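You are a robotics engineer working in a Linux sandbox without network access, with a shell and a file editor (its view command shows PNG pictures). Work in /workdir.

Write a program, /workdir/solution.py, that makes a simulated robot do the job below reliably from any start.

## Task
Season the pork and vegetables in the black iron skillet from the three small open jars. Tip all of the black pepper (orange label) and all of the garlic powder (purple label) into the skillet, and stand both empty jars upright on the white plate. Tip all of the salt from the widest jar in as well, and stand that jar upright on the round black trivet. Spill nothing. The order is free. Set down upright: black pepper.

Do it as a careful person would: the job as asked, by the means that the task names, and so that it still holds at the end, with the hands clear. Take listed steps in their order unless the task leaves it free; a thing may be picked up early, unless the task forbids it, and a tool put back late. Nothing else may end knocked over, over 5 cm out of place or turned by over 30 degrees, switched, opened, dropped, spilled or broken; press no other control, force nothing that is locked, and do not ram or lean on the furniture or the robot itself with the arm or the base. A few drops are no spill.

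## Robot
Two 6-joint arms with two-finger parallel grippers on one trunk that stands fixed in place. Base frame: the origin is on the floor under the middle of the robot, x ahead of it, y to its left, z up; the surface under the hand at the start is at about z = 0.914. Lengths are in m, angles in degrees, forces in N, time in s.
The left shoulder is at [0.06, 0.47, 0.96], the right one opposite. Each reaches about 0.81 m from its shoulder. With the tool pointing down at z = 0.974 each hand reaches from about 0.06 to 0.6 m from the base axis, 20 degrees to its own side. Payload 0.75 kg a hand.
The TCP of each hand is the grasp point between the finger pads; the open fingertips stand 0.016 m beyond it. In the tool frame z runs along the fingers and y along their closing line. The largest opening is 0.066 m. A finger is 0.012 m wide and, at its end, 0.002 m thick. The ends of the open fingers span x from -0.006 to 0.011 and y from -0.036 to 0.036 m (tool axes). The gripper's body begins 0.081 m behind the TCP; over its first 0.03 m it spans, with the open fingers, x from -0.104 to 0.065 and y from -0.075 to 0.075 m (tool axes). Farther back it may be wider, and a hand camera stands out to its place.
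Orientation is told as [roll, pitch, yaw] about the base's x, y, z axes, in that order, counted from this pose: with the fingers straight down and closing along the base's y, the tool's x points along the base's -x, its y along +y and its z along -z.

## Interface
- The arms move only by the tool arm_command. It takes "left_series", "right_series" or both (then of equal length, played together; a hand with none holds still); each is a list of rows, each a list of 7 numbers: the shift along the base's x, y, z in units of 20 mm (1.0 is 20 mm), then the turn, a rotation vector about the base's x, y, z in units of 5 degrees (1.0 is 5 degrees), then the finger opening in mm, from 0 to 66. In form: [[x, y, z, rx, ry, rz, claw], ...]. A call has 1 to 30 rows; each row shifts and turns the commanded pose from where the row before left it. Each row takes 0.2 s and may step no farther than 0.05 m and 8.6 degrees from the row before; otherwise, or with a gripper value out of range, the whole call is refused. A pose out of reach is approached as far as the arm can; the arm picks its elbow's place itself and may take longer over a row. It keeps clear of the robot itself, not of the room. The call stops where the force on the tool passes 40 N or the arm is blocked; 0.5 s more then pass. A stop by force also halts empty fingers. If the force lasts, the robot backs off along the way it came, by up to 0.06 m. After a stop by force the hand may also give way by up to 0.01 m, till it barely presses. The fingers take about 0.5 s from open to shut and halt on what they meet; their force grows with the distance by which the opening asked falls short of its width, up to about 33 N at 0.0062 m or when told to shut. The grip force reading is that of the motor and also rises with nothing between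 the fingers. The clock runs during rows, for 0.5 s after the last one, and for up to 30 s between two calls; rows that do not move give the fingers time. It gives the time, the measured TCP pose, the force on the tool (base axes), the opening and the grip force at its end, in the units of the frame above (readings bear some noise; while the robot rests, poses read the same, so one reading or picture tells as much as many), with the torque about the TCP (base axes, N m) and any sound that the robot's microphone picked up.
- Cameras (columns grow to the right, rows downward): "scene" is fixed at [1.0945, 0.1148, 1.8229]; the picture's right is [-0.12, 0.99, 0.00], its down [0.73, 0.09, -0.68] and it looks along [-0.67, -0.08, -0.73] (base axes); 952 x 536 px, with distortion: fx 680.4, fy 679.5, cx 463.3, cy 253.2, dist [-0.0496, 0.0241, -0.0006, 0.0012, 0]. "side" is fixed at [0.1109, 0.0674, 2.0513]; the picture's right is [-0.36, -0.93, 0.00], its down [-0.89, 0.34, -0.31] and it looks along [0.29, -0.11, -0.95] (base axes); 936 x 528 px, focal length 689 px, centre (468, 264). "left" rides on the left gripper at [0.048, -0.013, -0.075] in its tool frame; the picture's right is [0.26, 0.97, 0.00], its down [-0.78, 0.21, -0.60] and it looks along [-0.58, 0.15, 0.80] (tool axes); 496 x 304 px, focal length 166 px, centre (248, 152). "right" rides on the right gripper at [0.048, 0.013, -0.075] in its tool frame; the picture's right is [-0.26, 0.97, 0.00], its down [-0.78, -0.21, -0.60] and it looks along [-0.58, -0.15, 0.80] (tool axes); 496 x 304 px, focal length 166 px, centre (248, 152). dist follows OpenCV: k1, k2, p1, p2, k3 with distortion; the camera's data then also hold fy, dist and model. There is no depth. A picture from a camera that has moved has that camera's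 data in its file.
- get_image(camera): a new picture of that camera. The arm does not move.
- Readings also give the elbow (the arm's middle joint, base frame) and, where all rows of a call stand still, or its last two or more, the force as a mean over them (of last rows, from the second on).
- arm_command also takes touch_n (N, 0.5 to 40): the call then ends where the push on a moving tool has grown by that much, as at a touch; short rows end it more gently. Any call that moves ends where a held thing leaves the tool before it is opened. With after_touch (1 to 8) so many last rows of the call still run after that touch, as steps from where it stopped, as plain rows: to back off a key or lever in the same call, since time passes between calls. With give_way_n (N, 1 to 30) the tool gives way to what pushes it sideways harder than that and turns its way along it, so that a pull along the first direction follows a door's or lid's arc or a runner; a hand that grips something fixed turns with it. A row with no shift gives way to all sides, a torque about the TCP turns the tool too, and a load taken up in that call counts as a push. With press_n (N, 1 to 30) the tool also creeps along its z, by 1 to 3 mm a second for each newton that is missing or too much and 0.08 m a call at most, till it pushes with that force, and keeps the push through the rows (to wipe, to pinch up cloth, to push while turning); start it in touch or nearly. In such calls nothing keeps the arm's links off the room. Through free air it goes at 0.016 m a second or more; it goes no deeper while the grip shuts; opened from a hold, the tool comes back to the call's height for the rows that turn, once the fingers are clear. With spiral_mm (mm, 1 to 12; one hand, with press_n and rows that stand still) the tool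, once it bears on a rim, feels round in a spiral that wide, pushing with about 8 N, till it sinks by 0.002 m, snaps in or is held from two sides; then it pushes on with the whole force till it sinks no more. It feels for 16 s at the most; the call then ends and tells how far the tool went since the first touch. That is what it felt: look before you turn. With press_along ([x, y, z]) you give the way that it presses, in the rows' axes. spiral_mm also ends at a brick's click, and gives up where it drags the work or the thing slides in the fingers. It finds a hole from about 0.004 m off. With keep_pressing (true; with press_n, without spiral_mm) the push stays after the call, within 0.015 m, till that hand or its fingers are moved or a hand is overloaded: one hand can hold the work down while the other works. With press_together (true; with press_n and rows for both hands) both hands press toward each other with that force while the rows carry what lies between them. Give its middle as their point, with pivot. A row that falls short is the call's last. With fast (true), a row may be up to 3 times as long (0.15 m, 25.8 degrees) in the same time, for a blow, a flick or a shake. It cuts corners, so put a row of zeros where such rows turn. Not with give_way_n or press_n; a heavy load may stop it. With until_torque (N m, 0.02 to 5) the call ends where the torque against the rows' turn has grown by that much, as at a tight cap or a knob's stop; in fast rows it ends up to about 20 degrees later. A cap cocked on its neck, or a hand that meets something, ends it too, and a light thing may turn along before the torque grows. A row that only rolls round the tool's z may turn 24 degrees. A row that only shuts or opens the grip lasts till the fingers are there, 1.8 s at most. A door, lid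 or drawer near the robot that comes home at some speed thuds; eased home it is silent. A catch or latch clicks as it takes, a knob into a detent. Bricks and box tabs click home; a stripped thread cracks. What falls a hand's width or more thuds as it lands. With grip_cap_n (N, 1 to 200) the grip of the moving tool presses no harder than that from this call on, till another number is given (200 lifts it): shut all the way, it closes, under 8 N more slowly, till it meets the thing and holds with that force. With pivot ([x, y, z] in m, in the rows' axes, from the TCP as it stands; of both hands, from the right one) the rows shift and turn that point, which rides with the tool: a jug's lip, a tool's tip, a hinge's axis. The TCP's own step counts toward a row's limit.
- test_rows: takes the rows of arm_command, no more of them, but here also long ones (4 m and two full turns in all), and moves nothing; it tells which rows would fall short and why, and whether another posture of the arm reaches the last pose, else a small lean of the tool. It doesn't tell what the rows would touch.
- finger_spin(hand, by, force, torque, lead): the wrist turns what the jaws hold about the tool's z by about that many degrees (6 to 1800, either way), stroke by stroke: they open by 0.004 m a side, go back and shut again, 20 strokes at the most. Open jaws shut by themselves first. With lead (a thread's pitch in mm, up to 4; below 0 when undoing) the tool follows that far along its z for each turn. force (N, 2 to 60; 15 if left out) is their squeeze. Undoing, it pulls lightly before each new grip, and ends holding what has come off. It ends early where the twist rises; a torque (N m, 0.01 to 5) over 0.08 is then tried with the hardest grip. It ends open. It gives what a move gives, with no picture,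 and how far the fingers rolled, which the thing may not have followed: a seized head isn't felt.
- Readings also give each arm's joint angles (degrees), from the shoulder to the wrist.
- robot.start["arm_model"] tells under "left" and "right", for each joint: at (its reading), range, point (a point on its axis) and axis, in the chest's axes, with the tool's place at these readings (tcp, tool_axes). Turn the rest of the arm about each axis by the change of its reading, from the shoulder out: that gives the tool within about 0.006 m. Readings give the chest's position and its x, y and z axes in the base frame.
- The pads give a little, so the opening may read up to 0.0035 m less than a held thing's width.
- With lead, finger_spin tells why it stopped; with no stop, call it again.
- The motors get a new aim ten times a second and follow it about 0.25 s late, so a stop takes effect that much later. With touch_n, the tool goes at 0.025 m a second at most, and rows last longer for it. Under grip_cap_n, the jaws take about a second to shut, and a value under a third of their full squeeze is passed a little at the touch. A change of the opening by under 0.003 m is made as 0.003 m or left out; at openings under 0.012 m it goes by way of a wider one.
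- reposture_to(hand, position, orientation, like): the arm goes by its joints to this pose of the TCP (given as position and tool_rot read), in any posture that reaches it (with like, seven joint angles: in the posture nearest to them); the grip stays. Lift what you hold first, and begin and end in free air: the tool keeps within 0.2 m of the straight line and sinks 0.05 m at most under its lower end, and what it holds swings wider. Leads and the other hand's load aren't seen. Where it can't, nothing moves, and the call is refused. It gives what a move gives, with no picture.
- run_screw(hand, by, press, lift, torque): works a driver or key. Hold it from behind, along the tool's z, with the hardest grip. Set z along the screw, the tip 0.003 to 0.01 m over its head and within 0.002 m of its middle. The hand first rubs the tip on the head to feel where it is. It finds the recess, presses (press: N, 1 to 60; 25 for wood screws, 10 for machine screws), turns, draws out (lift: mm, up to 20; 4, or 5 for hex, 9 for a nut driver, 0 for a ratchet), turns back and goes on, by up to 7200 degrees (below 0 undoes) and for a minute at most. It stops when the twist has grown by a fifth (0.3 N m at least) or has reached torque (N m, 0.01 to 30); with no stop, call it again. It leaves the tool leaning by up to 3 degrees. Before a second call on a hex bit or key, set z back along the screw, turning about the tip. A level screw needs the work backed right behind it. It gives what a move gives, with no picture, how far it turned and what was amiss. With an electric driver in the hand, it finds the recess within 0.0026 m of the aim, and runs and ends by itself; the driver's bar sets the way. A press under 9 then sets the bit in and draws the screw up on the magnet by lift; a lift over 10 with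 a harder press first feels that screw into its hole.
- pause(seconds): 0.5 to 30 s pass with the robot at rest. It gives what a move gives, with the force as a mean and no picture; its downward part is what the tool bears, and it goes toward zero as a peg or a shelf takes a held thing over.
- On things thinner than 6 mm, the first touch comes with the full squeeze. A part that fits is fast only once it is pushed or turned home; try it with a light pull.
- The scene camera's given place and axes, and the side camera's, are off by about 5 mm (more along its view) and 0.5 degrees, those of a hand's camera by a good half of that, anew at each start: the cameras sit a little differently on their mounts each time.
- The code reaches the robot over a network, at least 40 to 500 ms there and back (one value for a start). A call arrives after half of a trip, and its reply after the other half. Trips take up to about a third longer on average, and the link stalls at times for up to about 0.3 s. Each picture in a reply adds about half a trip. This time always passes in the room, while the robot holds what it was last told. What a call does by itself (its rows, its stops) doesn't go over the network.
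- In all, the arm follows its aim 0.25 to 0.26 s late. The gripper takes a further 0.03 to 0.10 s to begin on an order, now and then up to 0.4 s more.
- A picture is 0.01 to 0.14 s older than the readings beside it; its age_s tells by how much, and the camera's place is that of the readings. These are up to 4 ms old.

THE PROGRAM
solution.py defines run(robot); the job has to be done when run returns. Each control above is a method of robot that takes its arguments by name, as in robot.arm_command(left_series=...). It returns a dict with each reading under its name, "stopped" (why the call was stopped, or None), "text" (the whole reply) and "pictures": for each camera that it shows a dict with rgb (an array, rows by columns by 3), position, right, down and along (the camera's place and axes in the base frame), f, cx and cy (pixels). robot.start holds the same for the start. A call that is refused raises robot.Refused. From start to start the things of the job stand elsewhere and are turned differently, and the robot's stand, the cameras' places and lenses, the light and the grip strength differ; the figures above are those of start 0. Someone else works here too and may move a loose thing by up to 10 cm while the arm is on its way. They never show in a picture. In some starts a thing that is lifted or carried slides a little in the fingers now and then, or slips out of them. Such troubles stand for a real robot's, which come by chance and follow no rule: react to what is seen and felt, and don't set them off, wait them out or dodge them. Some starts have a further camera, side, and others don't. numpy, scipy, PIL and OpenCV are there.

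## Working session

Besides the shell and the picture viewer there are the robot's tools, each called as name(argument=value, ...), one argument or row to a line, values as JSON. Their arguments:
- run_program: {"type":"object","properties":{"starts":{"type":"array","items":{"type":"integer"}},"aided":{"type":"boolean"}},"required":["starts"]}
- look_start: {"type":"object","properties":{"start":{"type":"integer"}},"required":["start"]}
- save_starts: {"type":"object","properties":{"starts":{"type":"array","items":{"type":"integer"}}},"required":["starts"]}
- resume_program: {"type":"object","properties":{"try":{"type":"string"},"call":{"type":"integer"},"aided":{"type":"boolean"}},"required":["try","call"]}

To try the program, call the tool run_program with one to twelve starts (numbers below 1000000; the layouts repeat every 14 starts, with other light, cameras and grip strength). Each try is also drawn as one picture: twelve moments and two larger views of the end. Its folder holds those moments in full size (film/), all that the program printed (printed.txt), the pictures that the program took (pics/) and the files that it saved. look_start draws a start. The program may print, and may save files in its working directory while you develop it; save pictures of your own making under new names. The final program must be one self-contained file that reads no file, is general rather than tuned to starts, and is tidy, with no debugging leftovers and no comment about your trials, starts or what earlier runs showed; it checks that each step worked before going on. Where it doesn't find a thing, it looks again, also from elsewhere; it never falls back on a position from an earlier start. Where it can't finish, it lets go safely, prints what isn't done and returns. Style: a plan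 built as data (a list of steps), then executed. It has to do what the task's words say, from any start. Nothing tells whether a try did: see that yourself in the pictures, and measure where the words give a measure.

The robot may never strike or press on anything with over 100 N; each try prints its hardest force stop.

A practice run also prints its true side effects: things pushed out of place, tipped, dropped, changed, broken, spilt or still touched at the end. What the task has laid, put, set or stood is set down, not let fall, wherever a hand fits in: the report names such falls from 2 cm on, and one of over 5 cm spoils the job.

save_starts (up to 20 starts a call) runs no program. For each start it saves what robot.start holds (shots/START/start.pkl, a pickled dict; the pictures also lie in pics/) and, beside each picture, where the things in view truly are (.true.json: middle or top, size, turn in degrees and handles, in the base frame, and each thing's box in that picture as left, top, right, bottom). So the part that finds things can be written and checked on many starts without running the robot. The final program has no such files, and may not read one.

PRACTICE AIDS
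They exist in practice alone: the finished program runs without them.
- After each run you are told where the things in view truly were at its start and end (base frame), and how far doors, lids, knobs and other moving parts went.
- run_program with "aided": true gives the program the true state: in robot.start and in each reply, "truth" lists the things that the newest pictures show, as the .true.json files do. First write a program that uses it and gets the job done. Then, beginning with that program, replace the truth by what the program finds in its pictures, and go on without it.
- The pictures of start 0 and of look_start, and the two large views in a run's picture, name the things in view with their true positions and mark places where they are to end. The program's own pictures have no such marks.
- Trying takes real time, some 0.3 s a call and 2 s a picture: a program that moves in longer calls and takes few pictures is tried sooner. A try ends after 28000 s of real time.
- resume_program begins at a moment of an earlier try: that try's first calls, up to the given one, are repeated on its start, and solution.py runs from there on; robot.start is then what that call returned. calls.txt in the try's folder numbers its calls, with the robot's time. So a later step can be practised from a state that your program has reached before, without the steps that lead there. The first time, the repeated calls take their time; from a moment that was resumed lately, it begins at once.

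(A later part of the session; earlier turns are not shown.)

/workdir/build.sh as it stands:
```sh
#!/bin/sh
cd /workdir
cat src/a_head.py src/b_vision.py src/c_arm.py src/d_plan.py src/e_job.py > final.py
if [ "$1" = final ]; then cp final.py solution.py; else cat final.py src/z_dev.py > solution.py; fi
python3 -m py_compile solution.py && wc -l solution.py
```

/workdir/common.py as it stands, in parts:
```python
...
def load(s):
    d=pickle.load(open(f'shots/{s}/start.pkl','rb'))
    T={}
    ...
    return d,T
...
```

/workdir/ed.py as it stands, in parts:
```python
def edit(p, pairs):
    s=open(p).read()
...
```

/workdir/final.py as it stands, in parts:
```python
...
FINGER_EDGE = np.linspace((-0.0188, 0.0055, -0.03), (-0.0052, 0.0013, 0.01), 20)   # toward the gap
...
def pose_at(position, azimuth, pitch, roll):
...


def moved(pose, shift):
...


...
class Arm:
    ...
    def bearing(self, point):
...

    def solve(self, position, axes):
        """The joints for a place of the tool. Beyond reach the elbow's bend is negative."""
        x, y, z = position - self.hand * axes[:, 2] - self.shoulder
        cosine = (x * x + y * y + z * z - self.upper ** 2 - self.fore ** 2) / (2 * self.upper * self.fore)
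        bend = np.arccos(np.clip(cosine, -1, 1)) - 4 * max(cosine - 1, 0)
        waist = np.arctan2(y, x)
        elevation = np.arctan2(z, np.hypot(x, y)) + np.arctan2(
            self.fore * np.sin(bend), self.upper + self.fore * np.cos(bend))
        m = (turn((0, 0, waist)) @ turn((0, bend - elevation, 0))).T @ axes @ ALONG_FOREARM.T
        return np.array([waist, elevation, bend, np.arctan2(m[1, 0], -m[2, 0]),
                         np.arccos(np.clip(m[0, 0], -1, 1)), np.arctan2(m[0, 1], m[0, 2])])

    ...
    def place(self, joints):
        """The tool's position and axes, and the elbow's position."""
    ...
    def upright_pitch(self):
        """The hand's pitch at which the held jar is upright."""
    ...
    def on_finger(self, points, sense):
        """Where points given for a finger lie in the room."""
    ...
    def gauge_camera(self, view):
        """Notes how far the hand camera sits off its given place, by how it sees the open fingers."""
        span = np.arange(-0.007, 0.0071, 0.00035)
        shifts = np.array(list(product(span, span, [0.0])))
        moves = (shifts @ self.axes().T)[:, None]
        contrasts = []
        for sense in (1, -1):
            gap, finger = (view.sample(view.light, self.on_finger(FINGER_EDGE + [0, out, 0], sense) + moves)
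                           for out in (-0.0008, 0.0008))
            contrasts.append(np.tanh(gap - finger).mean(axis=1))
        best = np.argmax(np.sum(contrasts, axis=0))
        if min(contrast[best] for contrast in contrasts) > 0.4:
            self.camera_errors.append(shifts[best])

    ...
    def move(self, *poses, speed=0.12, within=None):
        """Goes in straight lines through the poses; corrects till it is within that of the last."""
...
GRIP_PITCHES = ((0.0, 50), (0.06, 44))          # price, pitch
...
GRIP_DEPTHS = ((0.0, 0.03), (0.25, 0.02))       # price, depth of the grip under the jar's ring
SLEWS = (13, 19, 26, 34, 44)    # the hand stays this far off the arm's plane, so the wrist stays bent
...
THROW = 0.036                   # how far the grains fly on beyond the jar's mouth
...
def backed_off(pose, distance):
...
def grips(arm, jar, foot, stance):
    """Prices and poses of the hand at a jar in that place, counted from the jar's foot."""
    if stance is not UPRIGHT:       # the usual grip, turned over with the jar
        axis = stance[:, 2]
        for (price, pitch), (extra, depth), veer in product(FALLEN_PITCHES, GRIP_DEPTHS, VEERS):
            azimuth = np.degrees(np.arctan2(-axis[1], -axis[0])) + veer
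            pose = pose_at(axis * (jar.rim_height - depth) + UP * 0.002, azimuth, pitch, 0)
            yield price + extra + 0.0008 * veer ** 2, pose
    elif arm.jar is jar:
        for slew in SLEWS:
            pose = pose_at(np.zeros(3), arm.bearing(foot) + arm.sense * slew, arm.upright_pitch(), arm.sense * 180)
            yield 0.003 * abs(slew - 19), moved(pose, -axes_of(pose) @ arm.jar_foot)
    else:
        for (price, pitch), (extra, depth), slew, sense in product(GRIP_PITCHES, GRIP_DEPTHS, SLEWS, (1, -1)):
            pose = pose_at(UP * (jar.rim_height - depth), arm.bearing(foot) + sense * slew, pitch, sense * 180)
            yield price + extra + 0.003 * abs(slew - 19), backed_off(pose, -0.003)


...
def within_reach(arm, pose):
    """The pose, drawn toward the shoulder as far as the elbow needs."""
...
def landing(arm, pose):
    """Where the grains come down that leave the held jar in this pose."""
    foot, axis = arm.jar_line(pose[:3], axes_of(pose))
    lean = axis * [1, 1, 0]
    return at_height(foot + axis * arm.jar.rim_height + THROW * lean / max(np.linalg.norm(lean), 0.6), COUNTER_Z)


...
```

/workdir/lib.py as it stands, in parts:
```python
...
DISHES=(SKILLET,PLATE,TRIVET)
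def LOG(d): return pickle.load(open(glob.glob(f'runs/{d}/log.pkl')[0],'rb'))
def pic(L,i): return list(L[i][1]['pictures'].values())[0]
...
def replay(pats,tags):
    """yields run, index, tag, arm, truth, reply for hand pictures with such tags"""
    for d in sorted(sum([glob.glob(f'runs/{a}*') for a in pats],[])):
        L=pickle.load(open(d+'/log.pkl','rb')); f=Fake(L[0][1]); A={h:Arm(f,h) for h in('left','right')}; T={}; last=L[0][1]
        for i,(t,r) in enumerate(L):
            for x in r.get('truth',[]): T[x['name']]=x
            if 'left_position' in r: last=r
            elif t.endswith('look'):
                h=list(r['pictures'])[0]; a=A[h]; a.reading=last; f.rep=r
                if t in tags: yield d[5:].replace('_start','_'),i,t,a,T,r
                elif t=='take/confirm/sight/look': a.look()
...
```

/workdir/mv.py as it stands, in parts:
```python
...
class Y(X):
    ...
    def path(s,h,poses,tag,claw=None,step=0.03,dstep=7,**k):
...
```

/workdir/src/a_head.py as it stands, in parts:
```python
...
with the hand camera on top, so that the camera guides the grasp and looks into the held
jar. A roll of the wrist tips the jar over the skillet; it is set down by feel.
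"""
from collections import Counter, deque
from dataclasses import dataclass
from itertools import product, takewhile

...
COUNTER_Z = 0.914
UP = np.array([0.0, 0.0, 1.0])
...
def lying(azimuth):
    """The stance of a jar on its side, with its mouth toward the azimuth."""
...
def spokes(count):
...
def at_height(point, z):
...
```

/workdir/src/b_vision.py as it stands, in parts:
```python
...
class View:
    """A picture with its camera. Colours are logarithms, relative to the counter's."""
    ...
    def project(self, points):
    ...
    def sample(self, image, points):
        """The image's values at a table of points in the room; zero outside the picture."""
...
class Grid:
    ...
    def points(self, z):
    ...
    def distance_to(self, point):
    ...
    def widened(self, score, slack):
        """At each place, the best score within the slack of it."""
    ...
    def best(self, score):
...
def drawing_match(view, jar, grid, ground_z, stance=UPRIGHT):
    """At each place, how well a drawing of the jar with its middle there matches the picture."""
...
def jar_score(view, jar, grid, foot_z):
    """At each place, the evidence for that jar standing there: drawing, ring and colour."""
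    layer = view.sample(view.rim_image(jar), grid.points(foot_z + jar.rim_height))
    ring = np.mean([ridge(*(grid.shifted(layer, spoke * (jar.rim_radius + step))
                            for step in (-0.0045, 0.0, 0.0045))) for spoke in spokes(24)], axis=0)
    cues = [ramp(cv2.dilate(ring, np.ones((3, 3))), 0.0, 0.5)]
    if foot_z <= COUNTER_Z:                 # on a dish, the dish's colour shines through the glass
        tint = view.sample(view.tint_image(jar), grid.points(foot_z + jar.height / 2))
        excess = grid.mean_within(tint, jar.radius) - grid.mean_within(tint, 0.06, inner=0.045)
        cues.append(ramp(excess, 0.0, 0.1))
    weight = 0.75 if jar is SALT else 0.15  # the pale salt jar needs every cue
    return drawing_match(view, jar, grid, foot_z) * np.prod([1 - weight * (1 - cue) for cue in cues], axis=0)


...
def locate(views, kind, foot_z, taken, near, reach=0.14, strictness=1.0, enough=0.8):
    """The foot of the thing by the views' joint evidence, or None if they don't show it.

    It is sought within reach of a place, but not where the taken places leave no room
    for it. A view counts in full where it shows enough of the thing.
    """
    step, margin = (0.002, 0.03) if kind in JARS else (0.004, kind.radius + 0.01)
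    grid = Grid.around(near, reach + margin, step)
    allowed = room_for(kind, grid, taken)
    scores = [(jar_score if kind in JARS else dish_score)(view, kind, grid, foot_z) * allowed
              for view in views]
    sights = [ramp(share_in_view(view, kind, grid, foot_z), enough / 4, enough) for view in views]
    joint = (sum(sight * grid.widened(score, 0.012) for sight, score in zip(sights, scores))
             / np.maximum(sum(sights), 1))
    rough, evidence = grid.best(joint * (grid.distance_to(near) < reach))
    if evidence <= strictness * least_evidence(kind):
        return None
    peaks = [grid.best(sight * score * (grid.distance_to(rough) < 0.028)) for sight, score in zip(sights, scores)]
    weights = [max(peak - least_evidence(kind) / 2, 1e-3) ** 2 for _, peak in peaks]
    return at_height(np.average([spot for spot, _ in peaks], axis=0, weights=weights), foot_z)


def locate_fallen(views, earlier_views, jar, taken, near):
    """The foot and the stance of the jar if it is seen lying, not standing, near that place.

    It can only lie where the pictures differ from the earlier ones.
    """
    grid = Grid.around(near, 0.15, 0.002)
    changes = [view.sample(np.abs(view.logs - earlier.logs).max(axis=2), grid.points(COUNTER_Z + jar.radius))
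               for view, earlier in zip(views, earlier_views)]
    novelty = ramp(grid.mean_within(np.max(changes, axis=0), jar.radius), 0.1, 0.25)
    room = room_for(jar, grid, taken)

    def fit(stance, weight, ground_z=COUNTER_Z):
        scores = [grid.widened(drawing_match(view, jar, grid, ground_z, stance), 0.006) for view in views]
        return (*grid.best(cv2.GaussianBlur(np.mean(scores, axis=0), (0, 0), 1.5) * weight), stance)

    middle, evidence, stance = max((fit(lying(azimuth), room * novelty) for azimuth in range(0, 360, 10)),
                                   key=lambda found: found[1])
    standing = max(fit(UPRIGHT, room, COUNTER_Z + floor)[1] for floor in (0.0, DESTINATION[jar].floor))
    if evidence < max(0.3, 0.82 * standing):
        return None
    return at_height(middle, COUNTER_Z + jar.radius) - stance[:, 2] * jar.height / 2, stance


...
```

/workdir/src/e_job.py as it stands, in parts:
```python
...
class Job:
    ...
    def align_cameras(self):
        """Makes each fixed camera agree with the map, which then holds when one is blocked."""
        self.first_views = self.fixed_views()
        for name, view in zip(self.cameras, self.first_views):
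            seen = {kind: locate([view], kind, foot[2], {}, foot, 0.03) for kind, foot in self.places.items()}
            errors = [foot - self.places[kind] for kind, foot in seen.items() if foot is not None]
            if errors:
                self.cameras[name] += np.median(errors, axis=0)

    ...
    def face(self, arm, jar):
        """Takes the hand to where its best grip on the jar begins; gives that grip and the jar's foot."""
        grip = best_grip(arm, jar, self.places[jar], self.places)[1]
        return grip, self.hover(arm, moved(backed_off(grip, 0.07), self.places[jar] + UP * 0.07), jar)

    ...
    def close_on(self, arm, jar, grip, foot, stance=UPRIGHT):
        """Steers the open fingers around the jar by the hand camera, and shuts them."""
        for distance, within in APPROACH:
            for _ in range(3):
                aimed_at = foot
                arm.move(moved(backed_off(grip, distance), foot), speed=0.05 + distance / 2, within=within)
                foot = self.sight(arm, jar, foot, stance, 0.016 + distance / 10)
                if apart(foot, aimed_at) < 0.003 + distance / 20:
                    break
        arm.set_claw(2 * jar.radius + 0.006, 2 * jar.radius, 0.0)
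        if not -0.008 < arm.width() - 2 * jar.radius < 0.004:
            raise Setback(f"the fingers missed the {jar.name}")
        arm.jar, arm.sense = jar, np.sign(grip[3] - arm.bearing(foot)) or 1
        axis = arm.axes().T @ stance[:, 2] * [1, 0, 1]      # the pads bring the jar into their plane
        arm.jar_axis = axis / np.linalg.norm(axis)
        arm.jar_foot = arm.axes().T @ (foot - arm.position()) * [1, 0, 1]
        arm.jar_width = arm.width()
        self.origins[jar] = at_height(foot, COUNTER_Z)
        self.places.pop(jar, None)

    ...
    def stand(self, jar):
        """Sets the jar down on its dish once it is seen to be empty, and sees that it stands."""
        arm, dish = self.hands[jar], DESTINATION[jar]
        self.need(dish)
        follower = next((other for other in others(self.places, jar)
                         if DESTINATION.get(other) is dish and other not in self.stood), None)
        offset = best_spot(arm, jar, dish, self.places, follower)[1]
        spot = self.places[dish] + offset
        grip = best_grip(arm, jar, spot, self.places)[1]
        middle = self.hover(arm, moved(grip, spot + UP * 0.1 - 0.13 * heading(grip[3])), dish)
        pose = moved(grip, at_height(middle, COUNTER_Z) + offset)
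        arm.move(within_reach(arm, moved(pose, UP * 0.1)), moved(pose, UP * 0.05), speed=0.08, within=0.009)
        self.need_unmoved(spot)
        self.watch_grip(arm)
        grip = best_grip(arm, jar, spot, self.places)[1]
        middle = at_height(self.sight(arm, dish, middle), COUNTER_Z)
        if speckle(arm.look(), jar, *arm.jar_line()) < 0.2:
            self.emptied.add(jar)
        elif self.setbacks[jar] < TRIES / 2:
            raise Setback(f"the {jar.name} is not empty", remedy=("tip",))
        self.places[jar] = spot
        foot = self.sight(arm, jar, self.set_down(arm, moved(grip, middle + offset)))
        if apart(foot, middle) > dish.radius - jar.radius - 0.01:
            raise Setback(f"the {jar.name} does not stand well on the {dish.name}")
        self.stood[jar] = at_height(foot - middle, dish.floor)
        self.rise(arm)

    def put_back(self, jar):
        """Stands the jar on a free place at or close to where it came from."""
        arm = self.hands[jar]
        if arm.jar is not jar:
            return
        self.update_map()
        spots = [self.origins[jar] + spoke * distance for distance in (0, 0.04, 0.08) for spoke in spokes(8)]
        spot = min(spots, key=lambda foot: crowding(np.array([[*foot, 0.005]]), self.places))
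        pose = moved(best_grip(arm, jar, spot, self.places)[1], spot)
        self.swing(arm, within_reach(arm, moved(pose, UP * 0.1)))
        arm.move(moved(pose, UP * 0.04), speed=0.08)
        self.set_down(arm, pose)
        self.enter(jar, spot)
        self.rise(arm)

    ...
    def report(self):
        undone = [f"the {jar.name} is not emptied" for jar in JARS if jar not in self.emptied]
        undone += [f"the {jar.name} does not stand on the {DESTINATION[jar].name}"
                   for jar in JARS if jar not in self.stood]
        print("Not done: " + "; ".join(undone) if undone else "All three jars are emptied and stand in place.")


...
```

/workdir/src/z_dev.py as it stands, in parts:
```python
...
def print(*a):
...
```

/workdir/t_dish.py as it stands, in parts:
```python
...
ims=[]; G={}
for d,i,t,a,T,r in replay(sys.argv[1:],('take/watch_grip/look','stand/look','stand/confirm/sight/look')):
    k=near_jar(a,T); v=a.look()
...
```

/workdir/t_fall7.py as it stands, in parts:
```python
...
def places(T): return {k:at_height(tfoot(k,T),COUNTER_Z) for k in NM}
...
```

```bash
cd /workdir && cat > /tmp/e9.py <<'EOF'
import sys; sys.path.insert(0,'/workdir')
from ed import edit
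edit('/workdir/src/a_head.py',[
('''jar. A roll of the wrist tips the jar over the skillet; it is set down by feel.
''','''jar. A roll of the wrist tips the jar over the skillet; it is set down by feel.

The plan is a list of steps. A step whose check fails raises a Setback and is tried again:
a moved thing is sought anew, a jar that has slid is gripped anew, a fallen one is righted.
''')])
edit('/workdir/src/b_vision.py',[
('''    return drawing_match(view, jar, grid, foot_z) * np.prod([1 - weight * (1 - cue) for cue in cues], axis=0)
''','''    support = np.prod([1 - weight * (1 - cue) for cue in cues], axis=0)
    return support * drawing_match(view, jar, grid, foot_z)
'''),
('''    peaks = [grid.best(sight * score * (grid.distance_to(rough) < 0.028)) for sight, score in zip(sights, scores)]
''','''    close = grid.distance_to(rough) < 0.028
    peaks = [grid.best(sight * score * close) for sight, score in zip(sights, scores)]
'''),
('''    changes = [view.sample(np.abs(view.logs - earlier.logs).max(axis=2), grid.points(COUNTER_Z + jar.radius))
''','''    points = grid.points(COUNTER_Z + jar.radius)
    changes = [view.sample(np.abs(view.logs - earlier.logs).max(axis=2), points)
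'''),
('''        scores = [grid.widened(drawing_match(view, jar, grid, ground_z, stance), 0.006) for view in views]
        return (*grid.best(cv2.GaussianBlur(np.mean(scores, axis=0), (0, 0), 1.5) * weight), stance)
''','''        score = np.mean([grid.widened(drawing_match(view, jar, grid, ground_z, stance), 0.006)
                         for view in views], axis=0)
        return (*grid.best(cv2.GaussianBlur(score, (0, 0), 1.5) * weight), stance)
'''),
('''    middle, evidence, stance = max((fit(lying(azimuth), room * novelty) for azimuth in range(0, 360, 10)),
                                   key=lambda found: found[1])
''','''    fits = [fit(lying(azimuth), room * novelty) for azimuth in range(0, 360, 10)]
    middle, evidence, stance = max(fits, key=lambda found: found[1])
''')])
edit('/workdir/src/c_arm.py',[
('''        cosine = (x * x + y * y + z * z - self.upper ** 2 - self.fore ** 2) / (2 * self.upper * self.fore)
''','''        span = x * x + y * y + z * z
        cosine = (span - self.upper ** 2 - self.fore ** 2) / (2 * self.upper * self.fore)
'''),
('''            gap, finger = (view.sample(view.light, self.on_finger(FINGER_EDGE + [0, out, 0], sense) + moves)
                           for out in (-0.0008, 0.0008))
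''','''            edges = [self.on_finger(FINGER_EDGE + [0, out, 0], sense) for out in (-0.0008, 0.0008)]
            gap, finger = (view.sample(view.light, edge + moves) for edge in edges)
''')])
edit('/workdir/src/d_plan.py',[
('''            pose = pose_at(np.zeros(3), arm.bearing(foot) + arm.sense * slew, arm.upright_pitch(), arm.sense * 180)
''','''            azimuth = arm.bearing(foot) + arm.sense * slew
            pose = pose_at(np.zeros(3), azimuth, arm.upright_pitch(), arm.sense * 180)
'''),
('''        for (price, pitch), (extra, depth), slew, sense in product(GRIP_PITCHES, GRIP_DEPTHS, SLEWS, (1, -1)):
            pose = pose_at(UP * (jar.rim_height - depth), arm.bearing(foot) + sense * slew, pitch, sense * 180)
''','''        choices = product(GRIP_PITCHES, GRIP_DEPTHS, SLEWS, (1, -1))
        for (price, pitch), (extra, depth), slew, sense in choices:
            azimuth = arm.bearing(foot) + sense * slew
            pose = pose_at(UP * (jar.rim_height - depth), azimuth, pitch, sense * 180)
'''),
('''    lean = axis * [1, 1, 0]
    return at_height(foot + axis * arm.jar.rim_height + THROW * lean / max(np.linalg.norm(lean), 0.6), COUNTER_Z)
''','''    mouth, lean = foot + axis * arm.jar.rim_height, axis * [1, 1, 0]
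    return at_height(mouth + THROW * lean / max(np.linalg.norm(lean), 0.6), COUNTER_Z)
''')])
edit('/workdir/src/e_job.py',[
('''            seen = {kind: locate([view], kind, foot[2], {}, foot, 0.03) for kind, foot in self.places.items()}
''','''            seen = {kind: locate([view], kind, foot[2], {}, foot, 0.03)
                    for kind, foot in self.places.items()}
'''),
('''"""Takes the hand to where its best grip on the jar begins; gives that grip and the jar's foot."""''','''"""Takes the hand to where its best grip on the jar begins; gives the grip and the foot."""'''),
('''                arm.move(moved(backed_off(grip, distance), foot), speed=0.05 + distance / 2, within=within)
''','''                pose = moved(backed_off(grip, distance), foot)
                arm.move(pose, speed=0.05 + distance / 2, within=within)
'''),
('''        arm.move(within_reach(arm, moved(pose, UP * 0.1)), moved(pose, UP * 0.05), speed=0.08, within=0.009)
''','''        above = within_reach(arm, moved(pose, UP * 0.1))
        arm.move(above, moved(pose, UP * 0.05), speed=0.08, within=0.009)
'''),
('''        spots = [self.origins[jar] + spoke * distance for distance in (0, 0.04, 0.08) for spoke in spokes(8)]
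''','''        spots = [self.origins[jar] + spoke * distance
                 for distance in (0, 0.04, 0.08) for spoke in spokes(8)]
'''),
('''        print("Not done: " + "; ".join(undone) if undone else "All three jars are emptied and stand in place.")
''','''        if undone:
            print("Not done: " + "; ".join(undone))
        else:
            print("All three jars are emptied and stand in place.")
''')])
EOF
python3 /tmp/e9.py && ./build.sh && awk 'length>105' final.py | wc -l && awk 'BEGIN{b=0} /^$/{b++; if(b>2) print NR": 3 blanks"; next} {b=0}' final.py; grep -n "# -------" final.py; cat final.py src/z_dev.py src/x_noside.py > solution.py
```

```text
1349 solution.py
0
713: 3 blanks
52:# ---------------------------------------------------------------- geometry
86:# ---------------------------------------------------------------- vision
454:# ---------------------------------------------------------------- arms
714:# ---------------------------------------------------------------- planning of moves
874:# ---------------------------------------------------------------- the job
903:    # ------------------------------------------------------------ the map
976:    # ------------------------------------------------------------ close looks
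1031:    # ------------------------------------------------------------ moves
1096:    # ------------------------------------------------------------ steps
1208:    # ------------------------------------------------------------ plan
```

run_program(
  starts=[2,5,13,9],
  aided=true,
)

```text
start 2: the program ran to its end; ended at 350 s after 172 calls; force stops 0; side effects: none; picture: runs/023_start2/film.png
truly, at the start (base frame, m): coarse salt jar middle [0.65, -0.267, 0.954], turned -102.0 degrees; iron skillet middle [0.623, 0.0, 0.945], turned 0.0 degrees; trivet middle [0.489, -0.276, 0.923], turned 77.0 degrees; garlic powder jar middle [0.654, 0.277, 0.957], turned 4.0 degrees; side plate middle [0.504, 0.274, 0.924], turned 83.0 degrees; black pepper jar middle [0.638, 0.452, 0.957], turned 164.0 degrees; oven mode dial middle [0.367, -0.63, 0.812], turned to 0.0 degrees (shut 0.0, open 270.0); carrot slice middle [0.51, 0.0, 0.925], turned -90.0 degrees; smoked pork chunk middle [0.559, 0.047, 0.928], turned -90.0 degrees; rice glass middle [0.54, -0.75, 0.96], turned -90.0 degrees; smoked pork chunk middle [0.521, -0.051, 0.928], turned -90.0 degrees
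truly, at the end (base frame, m): coarse salt jar middle [0.489, -0.287, 0.972], turned -114.0 degrees; iron skillet middle [0.623, 0.0, 0.945], turned 0.0 degrees; trivet middle [0.489, -0.276, 0.923], turned 77.0 degrees; garlic powder jar middle [0.535, 0.25, 0.963], turned -2.0 degrees; side plate middle [0.504, 0.274, 0.924], turned 83.0 degrees; black pepper jar middle [0.472, 0.289, 0.963], turned 144.0 degrees; oven mode dial middle [0.367, -0.63, 0.812], turned to 0.0 degrees (shut 0.0, open 270.0); carrot slice middle [0.51, 0.0, 0.925], turned -90.0 degrees; smoked pork chunk middle [0.559, 0.047, 0.928], turned -90.0 degrees; rice glass middle [0.54, -0.75, 0.96], turned -90.0 degrees; smoked pork chunk middle [0.521, -0.051, 0.928], turned -90.0 degrees
truly, parts that move: oven mode dial turns from 0 (shut) to 270 (open) degrees: 0 at the start, 0 to 0 on the way, 0 at the end; top drawer slides from 0 (shut) to 475 (open) mm: 0 at the start, 0 to 0 on the way, 0 at the end; rear left burner knob turns from 0 (shut) to 150 (open) degrees: 0 at the start, 0 to 0 on the way, 0 at the end; pepper mill crank turns from 0 (shut) to 360 (open) degrees: 0 at the start, 0 to 0 on the way, 0 at the end; front left burner knob turns from 0 (shut) to 150 (open) degrees: 0 at the start, 0 to 0 on the way, 0 at the end
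All three jars are emptied and stand in place.

start 5: the program ran to its end; ended at 374 s after 164 calls; force stops 0; side effects: none; picture: runs/023_start5/film.png
truly, at the start (base frame, m): coarse salt jar middle [0.612, -0.306, 0.954], turned -109.0 degrees; iron skillet middle [0.573, -0.05, 0.945], turned 0.0 degrees; trivet middle [0.47, -0.33, 0.923], turned -91.0 degrees; garlic powder jar middle [0.612, 0.12, 0.957], turned 27.0 degrees; side plate middle [0.442, 0.233, 0.924], turned 78.0 degrees; black pepper jar middle [0.608, 0.351, 0.957], turned -29.0 degrees; oven mode dial middle [0.317, -0.68, 0.812], turned to 0.0 degrees (shut 0.0, open 270.0); rice glass middle [0.49, -0.8, 0.96], turned -90.0 degrees; rear left burner knob middle [0.669, -0.543, 0.925], turned to 0.0 degrees (shut 0.0, open 150.0)
truly, at the end (base frame, m): coarse salt jar middle [0.475, -0.322, 0.972], turned -108.0 degrees; iron skillet middle [0.573, -0.05, 0.945], turned 0.0 degrees; trivet middle [0.47, -0.33, 0.923], turned -91.0 degrees; garlic powder jar middle [0.426, 0.267, 0.963], turned 35.0 degrees; side plate middle [0.442, 0.233, 0.924], turned 78.0 degrees; black pepper jar middle [0.461, 0.196, 0.963], turned -51.0 degrees; oven mode dial middle [0.317, -0.68, 0.812], turned to 0.0 degrees (shut 0.0, open 270.0); rice glass middle [0.49, -0.8, 0.96], turned -90.0 degrees; rear left burner knob middle [0.669, -0.543, 0.925], turned to 0.0 degrees (shut 0.0, open 150.0)
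truly, parts that move: oven mode dial turns from 0 (shut) to 270 (open) degrees: 0 at the start, 0 to 0 on the way, 0 at the end; rear left burner knob turns from 0 (shut) to 150 (open) degrees: 0 at the start, 0 to 0 on the way, 0 at the end; top drawer slides from 0 (shut) to 475 (open) mm: 0 at the start, 0 to 0 on the way, 0 at the end; pepper mill crank turns from 0 (shut) to 360 (open) degrees: 0 at the start, 0 to 0 on the way, 0 at the end; front left burner knob turns from 0 (shut) to 150 (open) degrees: 0 at the start, 0 to 0 on the way, 0 at the end
All three jars are emptied and stand in place.

start 13: the program ran to its end; ended at 291 s after 166 calls; force stops 0; side effects: none; picture: runs/023_start13/film.png
truly, at the start (base frame, m): coarse salt jar middle [0.513, -0.271, 0.954], turned 162.0 degrees; iron skillet middle [0.473, -0.05, 0.945], turned 0.0 degrees; trivet middle [0.335, -0.312, 0.923], turned 71.0 degrees; garlic powder jar middle [0.511, 0.224, 0.957], turned 148.0 degrees; side plate middle [0.351, 0.266, 0.924], turned 96.0 degrees; black pepper jar middle [0.512, 0.391, 0.957], turned 93.0 degrees; rear left burner knob middle [0.569, -0.543, 0.925], turned to 0.0 degrees (shut 0.0, open 150.0); front left burner knob middle [0.569, -0.643, 0.925], turned to 0.0 degrees (shut 0.0, open 150.0); rice glass middle [0.39, -0.8, 0.96], turned -90.0 degrees; oven mode dial middle [0.217, -0.68, 0.812], turned to 0.0 degrees (shut 0.0, open 270.0); coarse salt cap middle [0.62, -0.33, 0.922], turned -90.0 degrees; pepper mill crank middle [0.715, -0.394, 1.047], turned to 0.0 degrees (shut 0.0, open 360.0); smoked pork chunk middle [0.371, -0.101, 0.928], turned -90.0 degrees; top drawer middle [0.478, -0.299,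 0.784], slid to 0.0 (shut 0.0, open 0.475); pot holder middle [0.653, 0.333, 0.917], its own corners [[0.552, 0.425, 0.917], [0.56, 0.238, 0.917], [0.747, 0.244, 0.917], [0.74, 0.431, 0.917]], 100% lying open
truly, at the end (base frame, m): coarse salt jar middle [0.342, -0.31, 0.972], turned 154.0 degrees; iron skillet middle [0.473, -0.05, 0.945], turned 0.0 degrees; trivet middle [0.335, -0.312, 0.923], turned 71.0 degrees; garlic powder jar middle [0.39, 0.257, 0.963], turned 164.0 degrees; side plate middle [0.351, 0.266, 0.924], turned 96.0 degrees; black pepper jar middle [0.323, 0.277, 0.963], turned 76.0 degrees; rear left burner knob middle [0.569, -0.543, 0.925], turned to 0.0 degrees (shut 0.0, open 150.0); front left burner knob middle [0.569, -0.643, 0.925], turned to 0.0 degrees (shut 0.0, open 150.0); rice glass middle [0.39, -0.8, 0.96], turned -90.0 degrees; oven mode dial middle [0.217, -0.68, 0.812], turned to 0.0 degrees (shut 0.0, open 270.0); coarse salt cap middle [0.62, -0.33, 0.922], turned -90.0 degrees; pepper mill crank middle [0.715, -0.394, 1.047], turned to 0.0 degrees (shut 0.0, open 360.0); smoked pork chunk middle [0.371, -0.101, 0.928], turned -90.0 degrees; pot holder middle [0.653, 0.333, 0.917], its own corners [[0.552, 0.425, 0.917], [0.56, 0.238, 0.917], [0.747, 0.244, 0.917], [0.74, 0.431, 0.917]], 100% lying open; top drawer middle [0.478, -0.299, 0.784], slid to 0.0 (shut 0.0, open 0.475); onion piece middle [0.419, -0.106, 0.924], turned -86.0 degrees
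truly, parts that move: rear left burner knob turns from 0 (shut) to 150 (open) degrees: 0 at the start, 0 to 0 on the way, 0 at the end; front left burner knob turns from 0 (shut) to 150 (open) degrees: 0 at the start, 0 to 0 on the way, 0 at the end; oven mode dial turns from 0 (shut) to 270 (open) degrees: 0 at the start, 0 to 0 on the way, 0 at the end; pepper mill crank turns from 0 (shut) to 360 (open) degrees: 0 at the start, 0 to 0 on the way, 0 at the end; top drawer slides from 0 (shut) to 475 (open) mm: 0 at the start, 0 to 0 on the way, 0 at the end
All three jars are emptied and stand in place.

start 9: the program ran to its end; ended at 368 s after 199 calls; force stops 0; side effects: none; picture: runs/023_start9/film.png
truly, at the start (base frame, m): coarse salt jar middle [0.651, -0.256, 0.954], turned -2.0 degrees; iron skillet middle [0.623, 0.0, 0.945], turned 0.0 degrees; trivet middle [0.488, -0.291, 0.923], turned 81.0 degrees; garlic powder jar middle [0.657, 0.188, 0.957], turned 132.0 degrees; side plate middle [0.492, 0.27, 0.924], turned 4.0 degrees; black pepper jar middle [0.658, 0.434, 0.957], turned 23.0 degrees; oven mode dial middle [0.367, -0.63, 0.812], turned to 0.0 degrees (shut 0.0, open 270.0); carrot slice middle [0.51, 0.0, 0.925], turned -90.0 degrees; rice glass middle [0.54, -0.75, 0.96], turned -90.0 degrees; smoked pork chunk middle [0.559, 0.047, 0.928], turned -90.0 degrees; smoked pork chunk middle [0.521, -0.051, 0.928], turned -90.0 degrees
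truly, at the end (base frame, m): coarse salt jar middle [0.49, -0.29, 0.972], turned -57.0 degrees; iron skillet middle [0.623, 0.0, 0.945], turned 0.0 degrees; trivet middle [0.488, -0.291, 0.923], turned 81.0 degrees; garlic powder jar middle [0.528, 0.247, 0.963], turned 123.0 degrees; side plate middle [0.492, 0.27, 0.924], turned 4.0 degrees; black pepper jar middle [0.464, 0.292, 0.963], turned 1.0 degrees; oven mode dial middle [0.367, -0.63, 0.812], turned to 0.0 degrees (shut 0.0, open 270.0); carrot slice middle [0.51, 0.0, 0.925], turned -90.0 degrees; smoked pork chunk middle [0.559, 0.047, 0.928], turned -90.0 degrees; smoked pork chunk middle [0.521, -0.051, 0.928], turned -90.0 degrees; rice glass middle [0.54, -0.75, 0.96], turned -90.0 degrees
truly, parts that move: oven mode dial turns from 0 (shut) to 270 (open) degrees: 0 at the start, 0 to 0 on the way, 0 at the end; top drawer slides from 0 (shut) to 475 (open) mm: 0 at the start, 0 to 0 on the way, 0 at the end; rear left burner knob turns from 0 (shut) to 150 (open) degrees: 0 at the start, 0 to 0 on the way, 0 at the end; pepper mill crank turns from 0 (shut) to 360 (open) degrees: 0 at the start, 0 to 0 on the way, 0 at the end; front left burner knob turns from 0 (shut) to 150 (open) degrees: 0 at the start, 0 to 0 on the way, 0 at the end
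take, salt jar: the salt jar has slid in the fingers
All three jars are emptied and stand in place.
```

```bash
cd /workdir && grep -h "grains" runs/01[89]*/out.txt runs/02*/out.txt | awk '{print $NF}' | sort | uniq -c | tr -s ' \n' ' '; cat > t_emp.py <<'EOF'
from lib import *
tiles=[]
for d in sorted(sum([glob.glob(f'runs/{a}*') for a in sys.argv[1].split(',')],[])):
    L=pickle.load(open(d+'/log.pkl','rb')); line=None
    for i,(t,r) in enumerate(L):
        if 'line' in r: line=r['line']
        if t=='stand/look':
            v=View(pic(L,i)); c=v.project(line[1]+line[2]*0.03).astype(int); R=70
            im=cv2.copyMakeBorder(v.rgb.astype(np.uint8),R,R,R,R,0)[c[1]:c[1]+2*R,c[0]:c[0]+2*R]
            im=cv2.resize((255*(im/255.)**0.7).astype(np.uint8),(210,210),interpolation=cv2.INTER_CUBIC); cv2.putText(im,d[5:].replace('start','')+' '+line[0][:4],(2,14),0,0.5,(255,0,0),1); tiles.append(im)
while len(tiles)%6: tiles.append(tiles[0]*0)
cv2.imwrite('/tmp/emp.png',np.vstack([np.hstack(tiles[i:i+6]) for i in range(0,len(tiles),6)])[...,::-1])
EOF
python3 t_emp.py 023,019_start1,020
```

```text
 13 0.01 10 0.02 11 0.03 11 0.04 5 0.05 1 0.06 2 0.07 1 0.08 2 0.09 
```

View /tmp/emp.png

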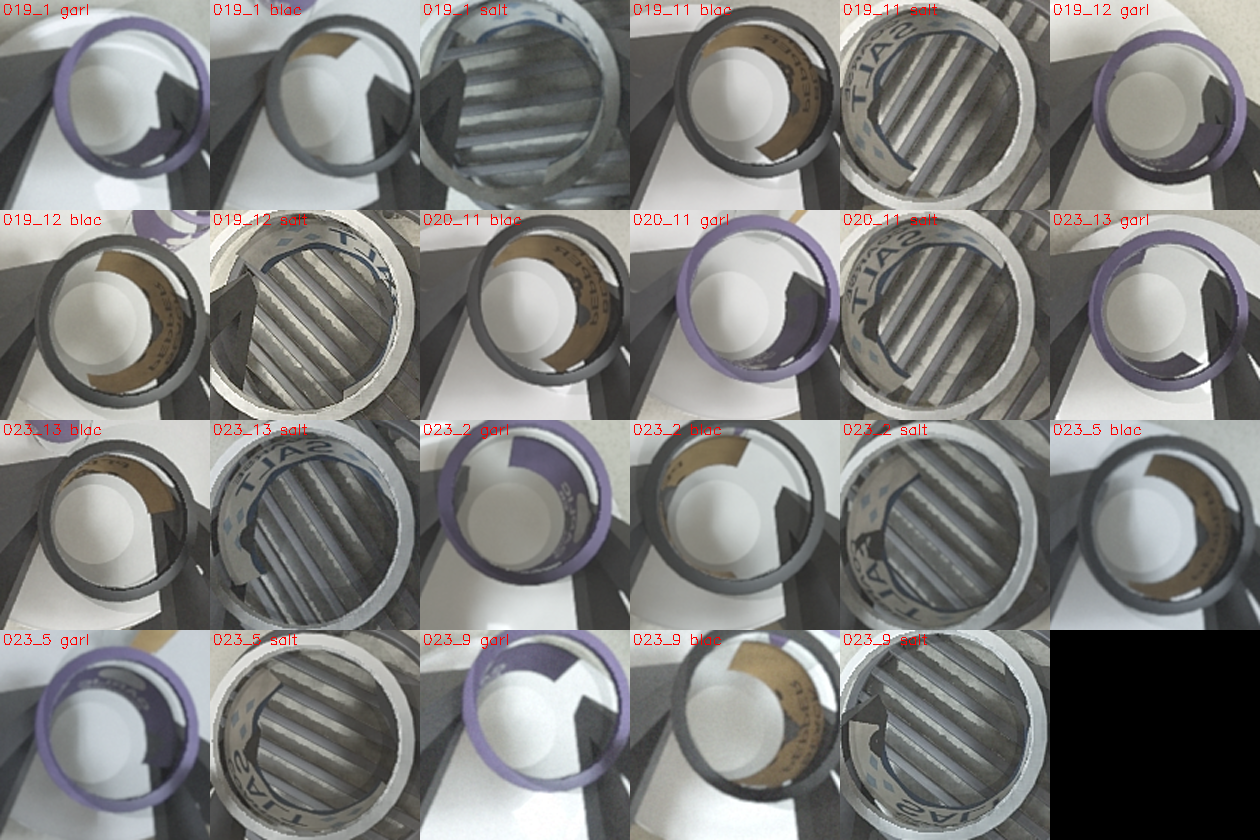

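```bash
cd /workdir && python3 - <<'EOF'
s=open('src/c_arm.py').read().rstrip('\n')+'\n'; open('src/c_arm.py','w').write(s)
EOF
./build.sh final && awk 'BEGIN{b=0} /^$/{b++; if(b>2) print NR": 3 blanks"; next} {b=0}' solution.py; sed -n 706,716p solution.py; tail -22 solution.py; grep -n "open(\|truth\|pickle\|start [0-9]\|TODO\|debug" solution.py; cp solution.py sol_v1.py; md5sum solution.py
```

```text
1274 solution.py

    def set_claw(self, *openings):
        self.claw = openings[-1]
        rows = [[0.0] * 6 + [opening * 1000] for opening in (*openings, self.claw, self.claw)]
        self.call("arm_command", **{self.side + "_series": rows})


# ---------------------------------------------------------------- planning of moves

# The planner weighs risks: touching one thing counts as 1, and staying ROOM clear of it as 0.
ROOM = 0.03
                else:
                    steps = deque(step for step in steps if step[1] is not jar)
                    again = ["put_back", "withdraw"] if self.setbacks[jar] < 2 * TRIES else []
                steps.extendleft((step, jar) for step in reversed(again))

    def report(self):
        undone = [f"the {jar.name} is not emptied" for jar in JARS if jar not in self.emptied]
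        undone += [f"the {jar.name} does not stand on the {DESTINATION[jar].name}"
                   for jar in JARS if jar not in self.stood]
        if undone:
            print("Not done: " + "; ".join(undone))
        else:
            print("All three jars are emptied and stand in place.")


def run(robot):
    job = Job(robot)
    try:
        job.execute(job.plan())
    except Setback as setback:
        print(setback)
    job.report()
0f26e84beee6a0e4679b565bf80a3f8b  solution.py
```

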